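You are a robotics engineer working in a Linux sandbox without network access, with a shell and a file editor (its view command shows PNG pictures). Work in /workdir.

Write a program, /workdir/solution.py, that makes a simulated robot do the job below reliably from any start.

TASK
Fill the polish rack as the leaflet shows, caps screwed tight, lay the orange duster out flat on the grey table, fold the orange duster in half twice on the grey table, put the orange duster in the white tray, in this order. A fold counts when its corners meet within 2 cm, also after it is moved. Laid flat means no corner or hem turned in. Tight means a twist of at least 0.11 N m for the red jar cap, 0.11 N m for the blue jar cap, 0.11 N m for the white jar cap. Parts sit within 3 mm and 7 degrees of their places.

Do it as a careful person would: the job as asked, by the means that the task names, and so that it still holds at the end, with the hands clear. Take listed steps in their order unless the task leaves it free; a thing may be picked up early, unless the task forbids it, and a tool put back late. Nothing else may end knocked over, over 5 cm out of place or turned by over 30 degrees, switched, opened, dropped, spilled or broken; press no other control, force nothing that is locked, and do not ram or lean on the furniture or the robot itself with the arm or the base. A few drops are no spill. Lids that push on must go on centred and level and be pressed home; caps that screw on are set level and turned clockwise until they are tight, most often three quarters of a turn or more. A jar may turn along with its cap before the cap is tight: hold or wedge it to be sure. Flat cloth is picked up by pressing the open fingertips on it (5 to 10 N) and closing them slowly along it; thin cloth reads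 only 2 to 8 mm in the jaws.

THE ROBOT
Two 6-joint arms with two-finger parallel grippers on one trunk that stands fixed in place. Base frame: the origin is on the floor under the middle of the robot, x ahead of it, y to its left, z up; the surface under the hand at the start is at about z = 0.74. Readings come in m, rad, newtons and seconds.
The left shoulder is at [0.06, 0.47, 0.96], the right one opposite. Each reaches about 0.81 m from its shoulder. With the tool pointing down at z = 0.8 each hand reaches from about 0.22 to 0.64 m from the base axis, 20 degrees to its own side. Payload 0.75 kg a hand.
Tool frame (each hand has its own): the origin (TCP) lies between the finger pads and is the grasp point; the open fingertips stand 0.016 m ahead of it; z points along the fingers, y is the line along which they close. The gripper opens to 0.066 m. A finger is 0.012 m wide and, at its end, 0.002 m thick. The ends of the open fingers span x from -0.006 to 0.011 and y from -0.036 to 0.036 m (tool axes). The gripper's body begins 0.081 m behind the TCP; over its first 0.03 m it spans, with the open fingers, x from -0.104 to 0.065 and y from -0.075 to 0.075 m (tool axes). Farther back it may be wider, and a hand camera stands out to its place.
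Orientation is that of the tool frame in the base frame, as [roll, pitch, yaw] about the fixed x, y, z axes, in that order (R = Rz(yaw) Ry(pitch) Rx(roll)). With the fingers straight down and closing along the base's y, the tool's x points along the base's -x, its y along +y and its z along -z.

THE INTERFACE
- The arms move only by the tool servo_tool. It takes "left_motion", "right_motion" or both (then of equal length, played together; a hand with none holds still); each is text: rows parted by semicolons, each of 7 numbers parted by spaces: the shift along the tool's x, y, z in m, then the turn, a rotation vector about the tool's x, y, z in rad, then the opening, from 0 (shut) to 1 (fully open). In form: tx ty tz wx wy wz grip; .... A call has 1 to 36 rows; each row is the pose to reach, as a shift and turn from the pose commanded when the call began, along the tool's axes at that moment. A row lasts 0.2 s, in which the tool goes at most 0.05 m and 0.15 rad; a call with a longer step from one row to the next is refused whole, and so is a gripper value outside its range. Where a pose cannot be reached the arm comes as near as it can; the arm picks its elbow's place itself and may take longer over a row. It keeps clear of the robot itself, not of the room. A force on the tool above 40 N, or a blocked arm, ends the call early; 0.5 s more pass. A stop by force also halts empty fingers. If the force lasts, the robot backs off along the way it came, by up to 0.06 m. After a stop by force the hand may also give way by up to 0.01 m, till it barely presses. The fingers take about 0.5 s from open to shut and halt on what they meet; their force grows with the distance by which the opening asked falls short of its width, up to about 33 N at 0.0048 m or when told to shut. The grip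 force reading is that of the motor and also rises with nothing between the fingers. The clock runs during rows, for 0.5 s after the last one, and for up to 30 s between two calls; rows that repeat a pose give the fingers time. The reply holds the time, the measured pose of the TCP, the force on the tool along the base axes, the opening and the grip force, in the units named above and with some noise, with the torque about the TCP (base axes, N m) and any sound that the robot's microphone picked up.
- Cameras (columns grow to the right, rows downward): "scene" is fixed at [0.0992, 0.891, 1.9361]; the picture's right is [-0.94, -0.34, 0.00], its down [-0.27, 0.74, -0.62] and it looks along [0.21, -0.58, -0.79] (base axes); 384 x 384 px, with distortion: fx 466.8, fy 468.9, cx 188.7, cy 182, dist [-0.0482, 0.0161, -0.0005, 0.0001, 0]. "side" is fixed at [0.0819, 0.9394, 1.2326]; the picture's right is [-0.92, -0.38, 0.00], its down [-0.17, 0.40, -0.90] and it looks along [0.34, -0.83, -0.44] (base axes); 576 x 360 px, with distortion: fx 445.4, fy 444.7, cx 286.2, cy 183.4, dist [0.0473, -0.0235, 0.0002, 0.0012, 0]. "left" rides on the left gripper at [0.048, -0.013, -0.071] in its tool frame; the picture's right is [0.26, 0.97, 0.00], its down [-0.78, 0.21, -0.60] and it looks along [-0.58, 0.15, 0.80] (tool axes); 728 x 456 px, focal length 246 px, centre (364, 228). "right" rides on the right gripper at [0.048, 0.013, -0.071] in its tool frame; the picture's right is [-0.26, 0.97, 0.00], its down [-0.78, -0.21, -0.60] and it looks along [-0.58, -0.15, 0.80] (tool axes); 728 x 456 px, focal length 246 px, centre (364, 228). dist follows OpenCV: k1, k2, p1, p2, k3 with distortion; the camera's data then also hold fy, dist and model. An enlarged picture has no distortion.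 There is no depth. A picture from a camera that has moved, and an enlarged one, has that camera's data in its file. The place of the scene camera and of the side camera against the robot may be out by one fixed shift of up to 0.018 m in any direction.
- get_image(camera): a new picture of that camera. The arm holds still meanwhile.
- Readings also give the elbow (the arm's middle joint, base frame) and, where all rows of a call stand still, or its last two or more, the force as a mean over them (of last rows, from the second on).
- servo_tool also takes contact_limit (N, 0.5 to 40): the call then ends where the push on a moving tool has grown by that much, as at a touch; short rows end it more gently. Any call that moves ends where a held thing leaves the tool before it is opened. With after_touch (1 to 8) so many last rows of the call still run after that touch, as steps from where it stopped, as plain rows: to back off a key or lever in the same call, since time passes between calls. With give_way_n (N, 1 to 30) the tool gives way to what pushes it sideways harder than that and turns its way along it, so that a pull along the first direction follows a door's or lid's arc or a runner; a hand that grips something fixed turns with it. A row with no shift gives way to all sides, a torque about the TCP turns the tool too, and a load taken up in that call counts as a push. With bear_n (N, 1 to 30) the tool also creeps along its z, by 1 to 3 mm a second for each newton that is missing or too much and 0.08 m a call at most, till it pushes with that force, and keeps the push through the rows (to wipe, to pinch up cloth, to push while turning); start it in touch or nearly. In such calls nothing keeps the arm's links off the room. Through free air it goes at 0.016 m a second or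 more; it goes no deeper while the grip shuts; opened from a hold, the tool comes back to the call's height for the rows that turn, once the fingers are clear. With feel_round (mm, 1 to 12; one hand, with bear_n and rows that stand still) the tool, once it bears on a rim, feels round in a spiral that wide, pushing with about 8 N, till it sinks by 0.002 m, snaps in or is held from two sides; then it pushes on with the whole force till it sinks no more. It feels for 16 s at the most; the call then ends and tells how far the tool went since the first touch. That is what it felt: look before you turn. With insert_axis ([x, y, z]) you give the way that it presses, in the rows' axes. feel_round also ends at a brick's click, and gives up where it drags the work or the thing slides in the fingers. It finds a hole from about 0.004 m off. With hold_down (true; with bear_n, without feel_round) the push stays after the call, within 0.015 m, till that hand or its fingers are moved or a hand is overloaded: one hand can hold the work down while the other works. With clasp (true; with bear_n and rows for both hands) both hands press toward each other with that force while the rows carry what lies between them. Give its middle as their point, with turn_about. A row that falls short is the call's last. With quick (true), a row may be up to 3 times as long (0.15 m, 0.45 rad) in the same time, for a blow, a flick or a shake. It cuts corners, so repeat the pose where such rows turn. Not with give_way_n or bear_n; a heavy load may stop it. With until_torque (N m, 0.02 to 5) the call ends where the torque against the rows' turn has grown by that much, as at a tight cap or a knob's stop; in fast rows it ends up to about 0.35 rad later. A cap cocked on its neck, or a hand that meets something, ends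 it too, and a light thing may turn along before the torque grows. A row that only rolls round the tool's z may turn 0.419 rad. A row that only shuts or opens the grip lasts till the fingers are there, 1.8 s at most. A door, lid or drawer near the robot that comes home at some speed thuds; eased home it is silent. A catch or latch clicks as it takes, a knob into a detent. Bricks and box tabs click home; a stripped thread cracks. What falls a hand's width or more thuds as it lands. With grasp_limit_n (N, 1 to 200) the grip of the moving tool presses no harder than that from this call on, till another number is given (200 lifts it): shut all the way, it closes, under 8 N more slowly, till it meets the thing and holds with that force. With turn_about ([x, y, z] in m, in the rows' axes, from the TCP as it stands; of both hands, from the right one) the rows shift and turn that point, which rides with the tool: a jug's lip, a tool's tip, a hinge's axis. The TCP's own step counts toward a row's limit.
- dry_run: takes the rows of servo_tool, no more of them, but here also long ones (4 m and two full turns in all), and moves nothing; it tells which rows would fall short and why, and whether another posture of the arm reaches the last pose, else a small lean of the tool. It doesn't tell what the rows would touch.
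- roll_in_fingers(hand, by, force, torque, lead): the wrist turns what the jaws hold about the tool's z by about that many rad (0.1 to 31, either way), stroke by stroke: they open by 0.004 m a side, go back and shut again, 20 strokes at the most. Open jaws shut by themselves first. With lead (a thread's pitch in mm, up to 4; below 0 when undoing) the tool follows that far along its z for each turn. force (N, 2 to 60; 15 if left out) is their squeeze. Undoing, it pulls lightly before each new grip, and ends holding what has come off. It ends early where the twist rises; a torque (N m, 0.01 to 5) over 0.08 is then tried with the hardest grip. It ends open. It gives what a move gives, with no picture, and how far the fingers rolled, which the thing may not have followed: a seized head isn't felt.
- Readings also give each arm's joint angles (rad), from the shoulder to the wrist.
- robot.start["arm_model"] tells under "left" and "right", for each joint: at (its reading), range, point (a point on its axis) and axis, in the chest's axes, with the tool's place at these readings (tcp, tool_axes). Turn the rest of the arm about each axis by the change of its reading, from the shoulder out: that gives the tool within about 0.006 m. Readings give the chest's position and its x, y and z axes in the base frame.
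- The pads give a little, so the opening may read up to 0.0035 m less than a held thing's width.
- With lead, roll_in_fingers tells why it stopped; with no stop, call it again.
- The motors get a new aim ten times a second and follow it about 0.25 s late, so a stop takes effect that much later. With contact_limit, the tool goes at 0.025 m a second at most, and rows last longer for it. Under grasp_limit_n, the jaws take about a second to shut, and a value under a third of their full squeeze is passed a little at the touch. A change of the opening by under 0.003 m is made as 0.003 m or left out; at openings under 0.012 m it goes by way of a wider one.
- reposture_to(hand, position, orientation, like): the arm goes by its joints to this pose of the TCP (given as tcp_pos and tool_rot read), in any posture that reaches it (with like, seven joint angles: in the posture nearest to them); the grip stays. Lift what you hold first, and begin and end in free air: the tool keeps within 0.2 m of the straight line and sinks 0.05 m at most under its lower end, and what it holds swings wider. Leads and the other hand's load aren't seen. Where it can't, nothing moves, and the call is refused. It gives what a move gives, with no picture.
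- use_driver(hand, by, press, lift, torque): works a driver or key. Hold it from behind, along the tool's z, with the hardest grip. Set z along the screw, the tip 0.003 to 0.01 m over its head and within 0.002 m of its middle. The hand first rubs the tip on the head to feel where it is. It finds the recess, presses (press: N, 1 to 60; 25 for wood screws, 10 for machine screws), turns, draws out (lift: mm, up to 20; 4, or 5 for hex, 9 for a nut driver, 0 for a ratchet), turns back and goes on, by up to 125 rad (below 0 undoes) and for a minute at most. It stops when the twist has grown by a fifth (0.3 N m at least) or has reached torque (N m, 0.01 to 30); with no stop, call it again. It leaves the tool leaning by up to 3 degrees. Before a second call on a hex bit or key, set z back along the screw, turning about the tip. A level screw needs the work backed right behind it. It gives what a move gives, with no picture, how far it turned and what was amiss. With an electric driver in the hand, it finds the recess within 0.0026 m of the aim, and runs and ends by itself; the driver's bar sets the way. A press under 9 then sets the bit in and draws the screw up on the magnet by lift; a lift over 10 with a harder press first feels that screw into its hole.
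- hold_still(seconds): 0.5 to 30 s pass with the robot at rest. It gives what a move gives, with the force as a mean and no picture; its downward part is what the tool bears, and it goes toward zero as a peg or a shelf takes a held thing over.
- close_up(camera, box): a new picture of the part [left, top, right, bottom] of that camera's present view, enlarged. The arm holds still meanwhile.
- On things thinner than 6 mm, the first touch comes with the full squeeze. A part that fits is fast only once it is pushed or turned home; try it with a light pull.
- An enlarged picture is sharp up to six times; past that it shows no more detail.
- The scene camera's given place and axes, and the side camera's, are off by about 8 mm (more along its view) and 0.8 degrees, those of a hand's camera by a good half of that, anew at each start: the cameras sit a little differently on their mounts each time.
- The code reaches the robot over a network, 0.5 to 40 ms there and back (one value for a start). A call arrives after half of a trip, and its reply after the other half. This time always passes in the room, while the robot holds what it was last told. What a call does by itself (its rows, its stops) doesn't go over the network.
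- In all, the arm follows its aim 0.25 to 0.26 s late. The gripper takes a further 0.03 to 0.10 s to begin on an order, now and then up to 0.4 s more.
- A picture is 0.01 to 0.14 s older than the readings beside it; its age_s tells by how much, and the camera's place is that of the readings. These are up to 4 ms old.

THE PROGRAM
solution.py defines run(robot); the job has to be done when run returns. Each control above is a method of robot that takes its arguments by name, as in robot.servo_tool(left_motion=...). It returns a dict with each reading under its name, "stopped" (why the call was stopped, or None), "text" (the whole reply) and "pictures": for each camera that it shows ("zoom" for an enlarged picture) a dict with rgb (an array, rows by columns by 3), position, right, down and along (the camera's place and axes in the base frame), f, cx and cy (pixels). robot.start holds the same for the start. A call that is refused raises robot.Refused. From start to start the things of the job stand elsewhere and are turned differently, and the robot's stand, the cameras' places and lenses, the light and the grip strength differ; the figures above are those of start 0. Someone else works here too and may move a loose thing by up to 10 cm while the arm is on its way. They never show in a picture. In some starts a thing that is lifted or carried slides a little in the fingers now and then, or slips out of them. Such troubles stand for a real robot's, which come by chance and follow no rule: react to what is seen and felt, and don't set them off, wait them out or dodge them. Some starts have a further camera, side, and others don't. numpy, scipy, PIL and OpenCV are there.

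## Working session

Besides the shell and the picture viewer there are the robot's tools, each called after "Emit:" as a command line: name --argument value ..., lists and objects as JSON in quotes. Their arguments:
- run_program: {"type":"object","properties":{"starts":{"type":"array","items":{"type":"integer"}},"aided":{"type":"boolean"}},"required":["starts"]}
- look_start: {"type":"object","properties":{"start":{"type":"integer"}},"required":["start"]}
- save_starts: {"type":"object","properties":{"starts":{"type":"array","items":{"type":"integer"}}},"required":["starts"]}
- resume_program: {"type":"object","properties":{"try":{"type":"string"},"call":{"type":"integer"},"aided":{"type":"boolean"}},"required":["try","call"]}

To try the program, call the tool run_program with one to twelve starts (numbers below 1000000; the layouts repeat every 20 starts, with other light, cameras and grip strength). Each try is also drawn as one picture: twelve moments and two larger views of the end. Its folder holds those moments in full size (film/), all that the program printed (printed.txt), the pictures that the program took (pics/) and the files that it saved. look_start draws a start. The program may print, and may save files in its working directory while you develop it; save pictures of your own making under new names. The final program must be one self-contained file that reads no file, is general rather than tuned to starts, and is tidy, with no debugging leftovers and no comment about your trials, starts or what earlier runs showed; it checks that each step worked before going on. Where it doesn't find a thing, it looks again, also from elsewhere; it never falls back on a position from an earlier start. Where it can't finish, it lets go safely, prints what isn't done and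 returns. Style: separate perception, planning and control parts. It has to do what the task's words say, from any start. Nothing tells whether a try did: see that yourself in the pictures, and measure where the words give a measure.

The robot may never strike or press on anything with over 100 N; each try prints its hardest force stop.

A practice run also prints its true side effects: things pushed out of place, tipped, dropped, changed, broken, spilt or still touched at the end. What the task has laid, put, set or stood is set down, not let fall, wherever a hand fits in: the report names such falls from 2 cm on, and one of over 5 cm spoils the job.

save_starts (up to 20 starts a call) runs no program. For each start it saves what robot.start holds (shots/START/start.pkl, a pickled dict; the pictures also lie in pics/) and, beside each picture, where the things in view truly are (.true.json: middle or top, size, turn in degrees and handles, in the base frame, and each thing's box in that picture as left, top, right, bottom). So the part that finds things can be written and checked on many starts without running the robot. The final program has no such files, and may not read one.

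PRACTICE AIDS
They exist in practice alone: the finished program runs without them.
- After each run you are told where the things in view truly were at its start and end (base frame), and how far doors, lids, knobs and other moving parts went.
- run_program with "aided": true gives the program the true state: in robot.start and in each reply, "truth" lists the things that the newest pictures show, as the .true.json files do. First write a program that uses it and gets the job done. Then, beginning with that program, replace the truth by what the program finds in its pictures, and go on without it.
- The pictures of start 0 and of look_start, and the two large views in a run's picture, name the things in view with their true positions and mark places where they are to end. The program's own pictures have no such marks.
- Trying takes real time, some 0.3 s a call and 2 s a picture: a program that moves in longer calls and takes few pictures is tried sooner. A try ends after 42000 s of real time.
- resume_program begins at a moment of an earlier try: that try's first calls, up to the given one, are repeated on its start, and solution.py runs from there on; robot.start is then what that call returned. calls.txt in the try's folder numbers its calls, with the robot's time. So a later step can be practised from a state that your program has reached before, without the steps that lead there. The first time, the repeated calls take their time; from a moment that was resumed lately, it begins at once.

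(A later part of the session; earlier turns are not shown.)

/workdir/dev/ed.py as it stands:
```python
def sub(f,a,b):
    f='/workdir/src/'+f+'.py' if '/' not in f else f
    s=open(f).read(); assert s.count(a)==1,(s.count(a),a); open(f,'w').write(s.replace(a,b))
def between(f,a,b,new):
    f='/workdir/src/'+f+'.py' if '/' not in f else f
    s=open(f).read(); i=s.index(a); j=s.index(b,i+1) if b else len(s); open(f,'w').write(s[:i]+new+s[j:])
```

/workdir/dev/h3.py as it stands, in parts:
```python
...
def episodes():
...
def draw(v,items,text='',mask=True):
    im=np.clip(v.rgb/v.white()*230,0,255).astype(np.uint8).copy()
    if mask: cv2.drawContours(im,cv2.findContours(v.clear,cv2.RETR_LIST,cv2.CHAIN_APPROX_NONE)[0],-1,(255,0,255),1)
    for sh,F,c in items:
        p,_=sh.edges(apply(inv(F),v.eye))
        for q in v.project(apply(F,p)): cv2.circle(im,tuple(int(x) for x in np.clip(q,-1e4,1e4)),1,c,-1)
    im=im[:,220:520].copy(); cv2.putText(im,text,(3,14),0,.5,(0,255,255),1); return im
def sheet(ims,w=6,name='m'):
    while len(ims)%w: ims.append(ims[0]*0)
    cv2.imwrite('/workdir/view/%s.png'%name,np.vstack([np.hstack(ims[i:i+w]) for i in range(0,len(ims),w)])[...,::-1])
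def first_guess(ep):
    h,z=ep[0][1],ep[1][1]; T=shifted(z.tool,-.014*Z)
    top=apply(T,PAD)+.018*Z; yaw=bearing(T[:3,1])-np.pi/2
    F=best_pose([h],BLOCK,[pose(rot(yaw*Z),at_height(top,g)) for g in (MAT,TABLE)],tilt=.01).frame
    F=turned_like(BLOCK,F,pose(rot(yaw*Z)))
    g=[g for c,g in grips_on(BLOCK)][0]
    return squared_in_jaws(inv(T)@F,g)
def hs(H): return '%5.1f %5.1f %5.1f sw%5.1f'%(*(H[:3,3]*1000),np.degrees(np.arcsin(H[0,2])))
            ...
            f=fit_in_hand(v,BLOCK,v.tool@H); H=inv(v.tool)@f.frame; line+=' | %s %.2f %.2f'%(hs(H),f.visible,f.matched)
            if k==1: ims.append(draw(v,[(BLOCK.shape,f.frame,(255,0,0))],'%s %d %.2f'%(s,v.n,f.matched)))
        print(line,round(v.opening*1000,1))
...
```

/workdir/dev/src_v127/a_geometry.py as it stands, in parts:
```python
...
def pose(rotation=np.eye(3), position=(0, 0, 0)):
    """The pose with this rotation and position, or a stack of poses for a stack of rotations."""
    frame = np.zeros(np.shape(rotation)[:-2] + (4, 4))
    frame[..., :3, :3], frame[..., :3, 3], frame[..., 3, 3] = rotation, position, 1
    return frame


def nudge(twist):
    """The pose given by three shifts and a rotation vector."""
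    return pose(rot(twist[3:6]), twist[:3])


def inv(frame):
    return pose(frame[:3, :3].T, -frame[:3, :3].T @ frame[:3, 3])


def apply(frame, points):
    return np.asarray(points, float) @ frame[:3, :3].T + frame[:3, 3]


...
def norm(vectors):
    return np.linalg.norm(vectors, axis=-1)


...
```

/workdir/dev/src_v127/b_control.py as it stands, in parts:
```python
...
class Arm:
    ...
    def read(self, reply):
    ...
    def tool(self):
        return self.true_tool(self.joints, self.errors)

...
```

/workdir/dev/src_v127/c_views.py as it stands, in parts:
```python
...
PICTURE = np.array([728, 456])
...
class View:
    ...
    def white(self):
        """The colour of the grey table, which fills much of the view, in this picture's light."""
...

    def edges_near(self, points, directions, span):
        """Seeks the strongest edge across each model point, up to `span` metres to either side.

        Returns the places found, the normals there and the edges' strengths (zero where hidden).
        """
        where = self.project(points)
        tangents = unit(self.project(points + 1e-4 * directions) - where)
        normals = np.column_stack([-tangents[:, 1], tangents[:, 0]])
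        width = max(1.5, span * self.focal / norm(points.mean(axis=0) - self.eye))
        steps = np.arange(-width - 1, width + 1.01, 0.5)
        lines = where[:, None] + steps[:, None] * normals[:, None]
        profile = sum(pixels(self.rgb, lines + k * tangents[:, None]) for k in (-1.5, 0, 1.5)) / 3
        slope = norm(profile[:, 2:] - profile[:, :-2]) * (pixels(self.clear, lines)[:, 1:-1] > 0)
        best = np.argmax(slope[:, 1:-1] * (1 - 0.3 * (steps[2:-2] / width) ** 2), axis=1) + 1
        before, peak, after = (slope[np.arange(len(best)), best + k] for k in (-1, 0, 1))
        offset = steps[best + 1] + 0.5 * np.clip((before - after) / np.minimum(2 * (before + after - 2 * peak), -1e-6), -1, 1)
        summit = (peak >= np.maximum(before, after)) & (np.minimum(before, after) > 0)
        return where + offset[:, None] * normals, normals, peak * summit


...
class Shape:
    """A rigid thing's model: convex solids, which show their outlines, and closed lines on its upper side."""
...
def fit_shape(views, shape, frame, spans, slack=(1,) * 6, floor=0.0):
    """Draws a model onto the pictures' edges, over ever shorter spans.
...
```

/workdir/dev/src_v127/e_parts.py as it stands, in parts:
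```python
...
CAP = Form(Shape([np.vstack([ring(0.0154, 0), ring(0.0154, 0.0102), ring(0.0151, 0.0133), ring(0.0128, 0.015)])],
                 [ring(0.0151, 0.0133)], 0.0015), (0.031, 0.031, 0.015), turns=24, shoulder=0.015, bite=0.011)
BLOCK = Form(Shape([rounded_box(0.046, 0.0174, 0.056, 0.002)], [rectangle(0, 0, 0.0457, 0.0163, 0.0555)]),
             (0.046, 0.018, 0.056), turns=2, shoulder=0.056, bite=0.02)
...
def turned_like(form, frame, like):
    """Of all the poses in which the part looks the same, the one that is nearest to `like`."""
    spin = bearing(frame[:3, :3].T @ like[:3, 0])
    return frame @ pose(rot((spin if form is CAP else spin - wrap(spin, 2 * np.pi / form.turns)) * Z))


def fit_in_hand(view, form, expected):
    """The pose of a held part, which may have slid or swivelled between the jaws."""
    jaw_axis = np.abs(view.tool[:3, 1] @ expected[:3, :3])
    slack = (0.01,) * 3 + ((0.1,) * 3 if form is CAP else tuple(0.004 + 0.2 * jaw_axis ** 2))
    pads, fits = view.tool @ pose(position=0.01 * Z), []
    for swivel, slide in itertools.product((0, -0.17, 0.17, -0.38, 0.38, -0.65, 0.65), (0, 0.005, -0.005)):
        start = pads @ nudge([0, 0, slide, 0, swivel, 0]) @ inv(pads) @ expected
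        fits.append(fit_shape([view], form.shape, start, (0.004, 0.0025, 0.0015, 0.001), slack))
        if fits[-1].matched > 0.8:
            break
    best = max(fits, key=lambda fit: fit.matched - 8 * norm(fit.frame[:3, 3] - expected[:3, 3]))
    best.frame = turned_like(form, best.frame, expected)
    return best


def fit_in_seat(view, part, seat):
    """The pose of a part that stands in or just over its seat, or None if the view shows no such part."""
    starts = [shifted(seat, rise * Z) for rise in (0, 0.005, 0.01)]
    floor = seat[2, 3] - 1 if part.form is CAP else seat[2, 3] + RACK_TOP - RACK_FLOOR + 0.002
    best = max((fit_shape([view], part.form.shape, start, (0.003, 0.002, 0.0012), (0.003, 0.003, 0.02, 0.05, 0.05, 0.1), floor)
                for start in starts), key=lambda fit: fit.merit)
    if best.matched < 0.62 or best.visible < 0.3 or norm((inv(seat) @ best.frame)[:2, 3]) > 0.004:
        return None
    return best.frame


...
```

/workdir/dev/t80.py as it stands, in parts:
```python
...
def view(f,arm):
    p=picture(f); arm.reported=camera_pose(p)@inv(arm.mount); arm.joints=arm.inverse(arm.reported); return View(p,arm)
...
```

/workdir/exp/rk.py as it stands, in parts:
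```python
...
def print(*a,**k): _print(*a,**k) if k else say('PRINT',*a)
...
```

View /workdir/view/m.png

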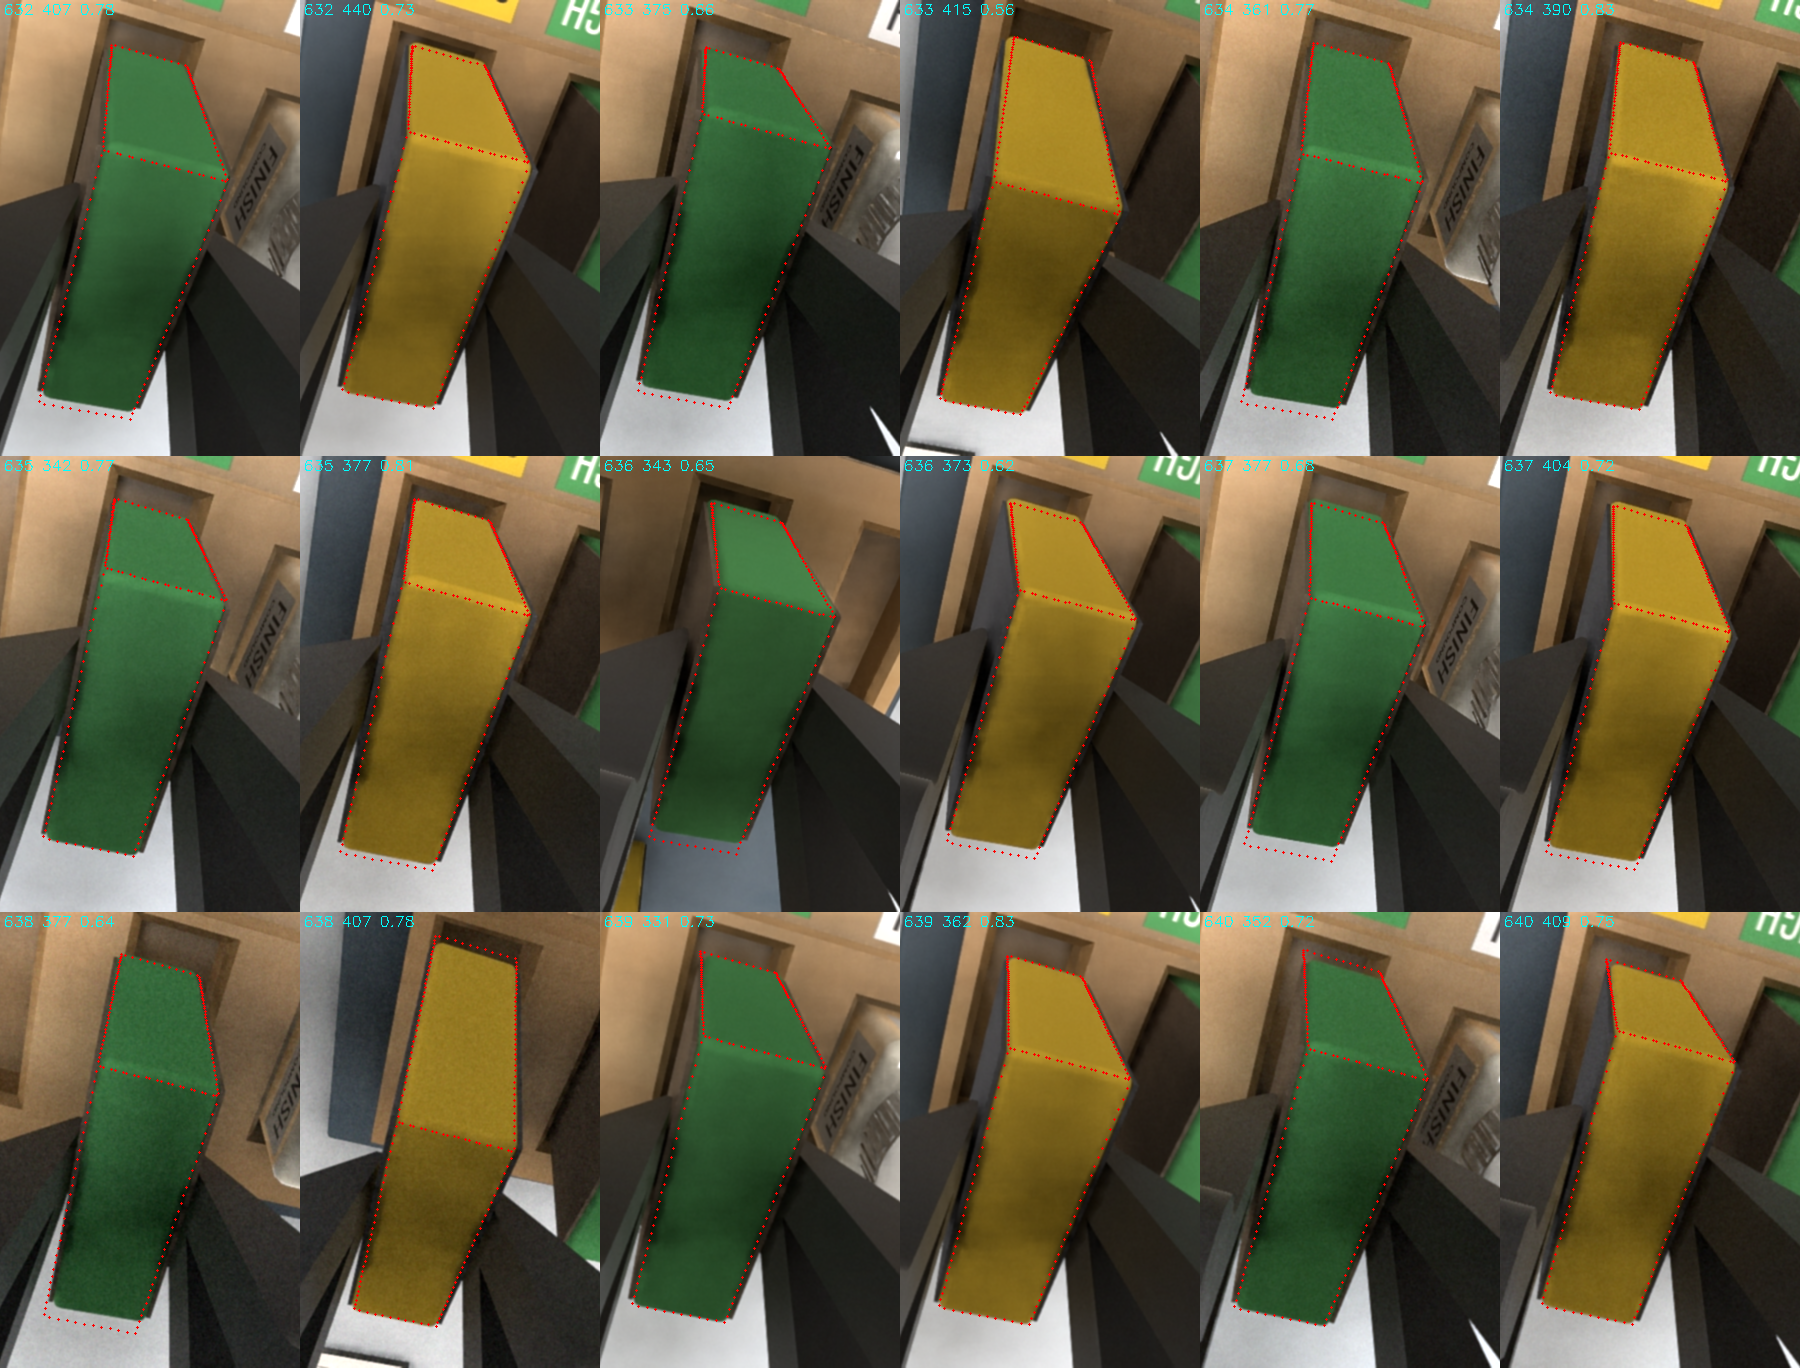

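```bash
cd /workdir/dev && cat > h5.py <<'E'
from h3 import *
def greenness(view):
    v=copy.copy(view); v.clear=np.pad(np.ones(PICTURE[::-1]-4,np.uint8),2)
    g=(view.rgb/view.white())@[-250,500,-250]
    v.rgb=cv2.GaussianBlur(np.clip(g,5,CLIP).astype(np.float32),(0,0),1.0)[...,None]*np.ones(3,np.float32)
    return v
def faces(end,W,r):
    a,t=.023*end,.056
    side=np.array([[a-.1*r*end,W/2,r],[a,W/2,t],[-a+r*.6*end,W/2,t]]); out=np.vstack([side,side[::-1]*[1,-1,1]])
    return Shape([],[out,out[[0,5]],out[[2,3]]],.0015)
data=[]
for s,ep in episodes():
    if int(s)>=632: H=first_guess(ep); data.append((s,H,[v for c,v in ep[1:3]]))
for CLIP in (50,300):
  G=[[greenness(v) for v in vs] for s,H,vs in data]
  for W,r in ((.016,.0015),(.016,.003),(.0165,.0015),(.0165,.003),(.017,.0015)):
    M=[];Dd=[];S=[]
    for (s,H,vs),gs in zip(data,G):
        q=[]
        for v in gs:
            e=v.tool@H; sh=faces(np.sign(apply(inv(e),v.eye)[0]),W,r)
            f=fit_shape([v],sh,e,(.007,.004,.0025,.002),(.01,)*3+(.02,.2,.02)); h=inv(v.tool)@f.frame; M.append(f.matched); q.append([*(h[:3,3]*1000),np.degrees(np.arcsin(h[0,2])),np.degrees(h[1,2]),np.degrees(h[1,0]*np.sign(h[0,0]))])
        Dd.append(np.subtract(*q)); S.append(np.subtract(q[0],[*(H[:3,3]*1000),np.degrees(np.arcsin(H[0,2])),0,0]))
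    print(CLIP,W,r,'matched',np.percentile(M,[0,10,50]).round(2),'repeat',np.sqrt(np.mean(np.square(Dd),0)).round(1),'vs guess',np.median(S,0).round(1),np.std(S,0).round(1),flush=True)
E
time python3 h5.py
```

```text
50 0.016 0.0015 matched [0.87 0.92 0.96] repeat [0.4 0.3 0.6 0.1 0.1 0.1] vs guess [-0.7 -0.7 -1.7 -0.6  0.8 -0.4] [2.1 0.5 2.2 0.5 0.8 0.4]
50 0.016 0.003 matched [0.85 0.9  0.95] repeat [0.4 0.3 0.5 0.2 0.1 0.1] vs guess [ 0.2 -0.9 -2.8 -1.2  0.8 -0.3] [2.1 0.4 2.2 0.5 0.8 0.4]
50 0.0165 0.0015 matched [0.82 0.88 0.95] repeat [0.4 0.3 0.6 0.2 0.1 0.1] vs guess [-0.6 -0.6 -1.  -1.2  0.8 -0.2] [2.1 0.4 2.2 0.5 0.7 0.4]
50 0.0165 0.003 matched [0.61 0.76 0.83] repeat [0.4 0.3 0.5 0.3 0.1 0.1] vs guess [ 0.2 -0.7 -2.2 -2.1  0.8 -0.1] [2.1 0.4 2.3 0.8 0.6 0.3]
50 0.017 0.0015 matched [0.6  0.69 0.79] repeat [0.4 0.3 0.5 0.3 0.1 0.1] vs guess [-0.5 -0.4 -0.5 -2.1  0.8  0. ] [2.1 0.4 2.3 0.8 0.6 0.3]
300 0.016 0.0015 matched [0.41 0.9  0.96] repeat [2.6 0.4 2.4 2.7 0.2 0.3] vs guess [-0.9 -0.6 -1.8 -0.8  0.7 -0.3] [2.3 0.5 2.4 0.9 0.8 0.3]
300 0.016 0.003 matched [0.64 0.83 0.95] repeat [0.6 0.4 2.2 0.9 0.1 0.2] vs guess [-0.  -0.8 -2.4 -1.5  0.8 -0.1] [2.3 0.5 2.3 1.2 0.7 0.3]
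300 0.0165 0.0015 matched [0.64 0.79 0.92] repeat [0.6 0.4 2.4 0.8 0.1 0.2] vs guess [-0.9 -0.5 -1.2 -1.5  0.8 -0.1] [2.3 0.5 2.4 1.2 0.7 0.3]
300 0.0165 0.003 matched [0.4  0.72 0.81] repeat [2.6 0.4 1.3 2.6 0.2 0.2] vs guess [ 0.1 -0.6 -1.7 -2.4  0.8  0. ] [2.3 0.5 2.2 1.  0.6 0.3]
300 0.017 0.0015 matched [0.61 0.68 0.76] repeat [0.6 0.3 1.5 0.8 0.1 0.1] vs guess [-0.8 -0.1 -0.3 -2.3  0.7  0.1] [2.2 0.4 2.1 1.4 0.6 0.3]
real	0m17.886s
user	0m17.384s
sys	0m0.539s
```

```bash
cd /workdir && python3 - <<'E'
exec(open('dev/ed.py').read())
sub('c_views','''    def edges_near(self''','''    def greenness(self):
        """The whole view in one shade, in which only green and yellow things stand out."""
        view = copy.copy(self)
        shade = np.clip(self.rgb / self.white() @ [-250, 500, -250], 5, 50).astype(np.float32)
        view.rgb, view.clear = np.dstack([cv2.GaussianBlur(shade, (0, 0), 1)] * 3), np.ones_like(self.clear)
        return view

    def edges_near(self''')
between('e_parts','def fit_in_hand(','def fit_in_seat(','''def coloured_faces(end):
    """The outline of a block's coloured top and one end; the edges across it, which tell its distance, count thrice."""
    side = np.array([[0.023, 0.008, 0.001], [0.023, 0.008, 0.056], [-0.0224, 0.008, 0.056]]) * [end, 1, 1]
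    outline = np.vstack([side, side[::-1] * [1, -1, 1]])
    return Shape([], [outline, outline[[0, 5]], outline[[2, 3]]], 0.0015)


def fit_in_hand(view, form, expected):
    """The pose of a held part, which may have slid or swivelled between the jaws."""
    jaw_axis = np.abs(view.tool[:3, 1] @ expected[:3, :3])
    shape, spans, play = form.shape, (0.004, 0.0025, 0.0015, 0.001), 0.004
    if form is BLOCK and jaw_axis[1] > 0.9:
        shape = coloured_faces(np.sign(apply(inv(expected), view.eye)[0]))
        view, spans, play = view.greenness(), (0.007, 0.004, 0.0025, 0.002), 0.02
    slack = (0.01,) * 3 + ((0.1,) * 3 if form is CAP else tuple(play + 0.2 * jaw_axis ** 2))
    pads, fits = view.tool @ pose(position=0.01 * Z), []
    for swivel, slide in itertools.product((0, -0.17, 0.17, -0.38, 0.38, -0.65, 0.65), (0, 0.005, -0.005)):
        start = pads @ nudge([0, 0, slide, 0, swivel, 0]) @ inv(pads) @ expected
        fits.append(fit_shape([view], shape, start, spans, slack))
        if fits[-1].matched > 0.8:
            break
    best = max(fits, key=lambda fit: fit.matched - 8 * norm(fit.frame[:3, 3] - expected[:3, 3]))
    best.frame = turned_like(form, best.frame, expected)
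    return best


''')
E
grep -n "def fit_in_seat" -B5 src/e_parts.py; cat dev/ed.py; cd dev; cat > h6.py <<'E'
from h3 import *
rng=np.random.default_rng(1); ims=[]; E=[]
for s,ep in episodes():
    H=first_guess(ep); line=s
    for c,v in ep[1:]:
        if c!='zoom': continue
        f=fit_in_hand(v,BLOCK,v.tool@H); h=inv(v.tool)@f.frame; line+=' |%s %.2f'%(hs(h),f.matched)
        if f.matched<.8: ims.append(draw(v,[(coloured_faces(np.sign(apply(inv(f.frame),v.eye)[0])),f.frame,(255,0,0))],'%s %d %.2f'%(s,v.n,f.matched),False))
        if f.matched>.6: H=h
        if v is ep[2][1]:
            pads=pose(position=.01*Z); P=pads@nudge([rng.uniform(-.005,.005),0,rng.uniform(-.01,.01),0,rng.uniform(-.3,.3),0])@inv(pads)
            g=fit_in_hand(v,BLOCK,v.tool@P@H); E.append((norm(g.frame[:3,3]-f.frame[:3,3])*1000,g.matched))
    if int(s)<560: print(line.replace('  ',' '))
print(np.array(sorted(E)[-12:]).T); print(len(ims)); sheet(ims[:18])
E
time python3 h6.py
```

```text
129-    best = max(fits, key=lambda fit: fit.matched - 8 * norm(fit.frame[:3, 3] - expected[:3, 3]))
130-    best.frame = turned_like(form, best.frame, expected)
131-    return best
132-
133-
134:def fit_in_seat(view, part, seat):
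def sub(f,a,b):
    f='/workdir/src/'+f+'.py' if '/' not in f else f
    s=open(f).read(); assert s.count(a)==1,(s.count(a),a); open(f,'w').write(s.replace(a,b))
def between(f,a,b,new):
    f='/workdir/src/'+f+'.py' if '/' not in f else f
    s=open(f).read(); i=s.index(a); j=s.index(b,i+1) if b else len(s); open(f,'w').write(s[:i]+new+s[j:])
520 | 0.7 -0.2 52.3 sw 0.7 0.84 | 0.6 -0.4 52.7 sw 0.7 0.96 | -1.7  0.5 53.2 sw 3.6 0.80
520 | 1.2 -0.6 51.7 sw 0.7 0.93 | 1.1 -0.3 52.0 sw 0.6 0.96 | -3.1  0.5 53.2 sw 5.6 0.78
521 | 1.4 -0.1 54.0 sw 0.3 0.96 | 1.7  0.6 54.1 sw 0.3 0.95 | -0.3  0.8 54.7 sw 2.3 0.86
521 | 2.2 -1.3 51.5 sw 0.2 0.95 | 2.0 -1.0 52.0 sw 0.1 0.97 | 0.2 -0.4 52.7 sw 2.5 0.77
522 | 0.8 -1.0 51.3 sw 0.5 0.85 | 0.7 -1.0 51.8 sw 0.7 0.97 | 0.0 -0.7 52.0 sw 1.8 0.88
522 | 12.1 -0.4 52.8 sw-12.3 0.96 | 12.1 -0.7 53.5 sw-12.5 0.97 | 12.7 -0.6 52.8 sw-13.1 0.76
523 | 1.6 -0.1 52.4 sw -0.1 0.86 | 1.2  0.2 52.7 sw 0.1 0.96 | 1.2  0.4 52.8 sw 0.2 0.94
523 | 11.0 -0.2 50.9 sw-12.2 0.99 | 10.8 -0.3 50.8 sw-12.5 0.97 | 11.8 -0.6 50.3 sw-13.6 0.75
524 | 1.4 -0.8 50.8 sw 0.2 0.85 | 1.5 -0.4 52.8 sw 0.2 0.97 | -0.6 -0.1 53.5 sw 2.8 0.83
524 | 1.8 -0.5 51.4 sw -0.4 0.92 | 2.4 -0.8 51.7 sw -0.7 0.95 | 1.8 -0.7 52.0 sw -0.3 0.81
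526 | 1.4 -0.9 54.1 sw 0.6 0.97 | 1.2 -0.8 54.3 sw 0.6 0.94 | 2.3 -1.1 54.3 sw -1.0 0.84
526 | 11.0  0.3 50.8 sw-12.1 0.96 | 11.4  0.5 51.3 sw-12.3 0.97 | 11.0  0.6 51.2 sw-12.3 0.98 | 7.6  0.7 53.0 sw -6.7 0.81
529 | 1.3 -0.2 51.8 sw -0.1 0.82 | 1.4 -0.1 51.9 sw -0.0 0.94 | -1.2  0.3 52.4 sw 3.2 0.80
529 | 10.7 -0.3 51.2 sw-11.8 0.97 | 11.9 -0.3 51.0 sw-12.0 0.95 | 8.8 -0.1 53.2 sw -8.2 0.76
531 | 0.5  0.4 53.0 sw 0.8 0.95 | 0.3  0.4 53.1 sw 0.9 0.97 | 1.2  0.4 52.8 sw -0.3 0.91
531 | 13.6 -0.2 49.1 sw-11.7 0.95 | 13.6  0.0 49.1 sw-11.7 0.96 | 13.5 -0.5 49.3 sw-11.8 0.97 | 12.7 -0.1 50.1 sw-10.6 0.95
533 | 2.1 -1.1 51.6 sw 0.1 0.83 | 2.0 -1.2 52.8 sw 0.1 0.96 | 4.5 -0.6 52.8 sw -3.1 0.94 | 5.3 -0.3 52.4 sw -3.3 0.96 | 5.3 -0.7 52.2 sw -3.7 0.91 | 4.8 -0.2 52.5 sw -3.1 0.96 | 4.9 -0.5 52.6 sw -3.1 0.97 | 2.6 -0.1 52.7 sw -0.5 0.81
533 | 11.8  0.2 51.1 sw-12.1 0.96 | 11.8  0.0 52.1 sw-12.2 0.98 | 2.0  0.3 52.4 sw 0.4 0.90 | 1.9  0.2 52.0 sw 0.7 0.94 | 2.1  0.4 51.9 sw 0.7 0.96 | 1.5  0.7 52.8 sw 1.4 0.81
535 | 2.2 -0.4 50.3 sw -0.7 0.80 | 1.7  0.0 52.7 sw -0.4 0.96 | -4.5  1.3 47.7 sw 11.8 0.73 | -4.0  2.7 47.8 sw 11.3 0.81 | -3.4  4.6 47.9 sw 11.4 0.82 | -3.6  5.1 47.8 sw 11.3 0.82
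535 | 2.0 -1.0 53.0 sw -0.6 0.97 | 2.9  0.7 52.9 sw -0.3 0.97 | 3.5  0.8 47.3 sw -1.9 0.95
535 | 2.1 -1.4 52.4 sw -1.4 0.87 | 1.9 -1.0 52.8 sw -1.6 0.97 | -0.5 -0.7 53.6 sw 1.5 0.75
538 | 2.9 -0.9 51.3 sw -0.2 0.88 | 3.3 -0.9 51.3 sw -0.4 0.91 | 2.7 -0.6 51.9 sw -0.0 0.91
538 | 10.4 -0.5 53.2 sw-12.1 0.93 | 10.4 -0.8 53.6 sw-12.3 0.98 | 10.4 -0.9 53.7 sw-12.0 0.90
539 | 1.6 -1.0 49.3 sw 0.6 0.90 | 0.9 -1.0 51.7 sw 0.7 0.97 | -1.0 -0.4 51.5 sw 3.3 0.83
539 | 0.5  0.5 51.3 sw 1.0 0.89 | 0.1  0.6 51.9 sw 1.0 0.95 | -2.9  1.1 52.4 sw 5.1 0.79
540 | 1.3 -0.5 52.2 sw 0.3 0.97 | 1.0 -0.2 52.2 sw 0.3 0.97 | -0.4  0.6 52.5 sw 2.5 0.91
540 | 1.1 -1.2 52.3 sw -0.1 0.94 | 1.3 -1.2 52.2 sw -0.1 0.95 | 2.2 -1.1 52.1 sw -1.4 0.86
540 | 0.6  0.2 51.8 sw 0.5 0.92 | 0.3  0.4 55.3 sw -0.4 0.94 | -2.0  0.8 55.6 sw 2.5 0.80
540 | 2.1 -0.2 51.9 sw 0.2 0.94 | 2.3  0.5 52.6 sw 0.2 0.94 | -0.0  0.8 52.9 sw 3.5 0.80
543 | 2.5 -0.5 52.4 sw -0.2 0.86 | 2.7 -0.3 53.3 sw -0.2 0.95 | 3.3 -0.7 53.1 sw -1.5 0.83
543 | 12.7  0.1 50.9 sw-12.3 0.97 | 12.3 -0.5 51.6 sw-12.3 0.95 | 10.0  0.8 53.2 sw -9.5 0.78
545 | 1.2 -1.0 49.6 sw 0.2 0.85 | 0.5 -0.8 52.1 sw 0.5 0.96 | -0.6 -0.3 52.3 sw 2.4 0.92
545 | 1.3 -1.0 51.3 sw 0.8 0.96 | 1.2 -1.0 52.0 sw 0.7 0.95 | -1.7 -0.5 52.4 sw 4.1 0.77
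547 | 2.5 -0.4 49.6 sw 0.0 0.86 | 1.8 -0.1 52.1 sw 0.3 0.96 | -1.2  0.2 52.5 sw 4.5 0.81 | 0.9 -1.6 51.6 sw 1.5 0.96 | 0.9 -1.4 51.7 sw 1.4 0.97 | -2.4 -1.4 52.5 sw 5.2 0.80
547 | -1.7  1.0 59.5 sw 1.0 0.94 | -1.5  1.4 59.5 sw 0.9 0.96 | -4.1  0.9 59.5 sw 4.9 0.82
547 | 0.8  0.4 48.9 sw 0.4 0.84 | 0.6  0.6 52.3 sw 0.7 0.96 | -3.1  1.4 52.8 sw 5.5 0.79
548 | 1.2 -2.0 52.8 sw 0.2 0.96 | 1.2 -1.6 52.8 sw 0.2 0.93 | 0.9 -1.4 52.9 sw 0.8 0.87
548 | 0.5 -0.9 51.2 sw 0.4 0.97 | 0.4 -0.8 52.0 sw 0.3 0.94 | -2.4 -0.5 53.0 sw 3.6 0.75
550 | 1.2 -0.3 49.3 sw 0.4 0.89 | 0.4 -0.0 50.9 sw 0.9 0.95 | 0.2 -0.2 51.5 sw 1.6 0.92
550 | 1.6  0.0 51.4 sw 0.0 0.91 | 1.8 -0.1 52.1 sw -0.1 0.96 | -2.9  0.1 53.4 sw 6.3 0.77
552 | 2.7  0.2 52.0 sw 0.3 0.95 | 2.2 -0.6 56.4 sw 0.5 0.93 | 0.7 -0.6 56.9 sw 2.9 0.93
552 | 1.3 -1.6 53.2 sw 0.8 0.96 | 1.3 -1.4 53.0 sw 0.4 0.95 | -1.7 -1.1 53.6 sw 4.0 0.81
554 | 1.7 -0.9 53.3 sw 0.2 0.96 | 1.9 -0.6 54.2 sw 0.2 0.95 | 0.2 -0.2 54.2 sw 2.2 0.90
554 | 1.3 -0.7 49.6 sw -0.0 0.91 | 0.9 -0.6 50.4 sw -0.2 0.96 | 0.6 -0.8 50.4 sw 0.2 0.83
556 | 2.4 -0.8 52.6 sw 0.1 0.95 | 2.5 -1.2 52.4 sw 0.0 0.94 | 3.9 -1.2 52.1 sw -1.6 0.85
556 | 0.2 -0.8 51.6 sw 0.9 0.97 | -0.1 -0.8 52.1 sw 0.7 0.95 | -2.7 -0.1 53.3 sw 3.8 0.75
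557 | 2.7 -1.0 50.5 sw -0.4 0.91 | 2.5 -0.7 52.0 sw -0.1 0.93 | 3.6 -0.9 51.7 sw -1.5 0.88
557 | 2.7 -0.1 50.3 sw -0.2 0.89 | 2.4  0.7 51.4 sw -0.3 0.96 | 0.3  1.0 51.9 sw 2.3 0.81
559 | 2.0 -0.3 52.7 sw 1.1 0.96 | 1.9 -0.1 52.8 sw 0.9 0.95 | 0.8  0.2 53.5 sw 2.3 0.93
559 | 2.6 -0.0 50.1 sw 1.2 0.90 | 3.0 -0.1 50.6 sw 1.0 0.97 | -1.0  0.7 51.2 sw 5.6 0.78
[[0.09 0.1  0.1  0.1  0.1  0.11 0.11 0.12 0.16 0.17 0.18 0.21]
 [0.95 0.97 0.93 0.93 0.95 0.97 0.97 0.96 0.95 0.97 0.96 0.96]]
21
real	0m36.884s
user	0m36.188s
sys	0m0.629s
```

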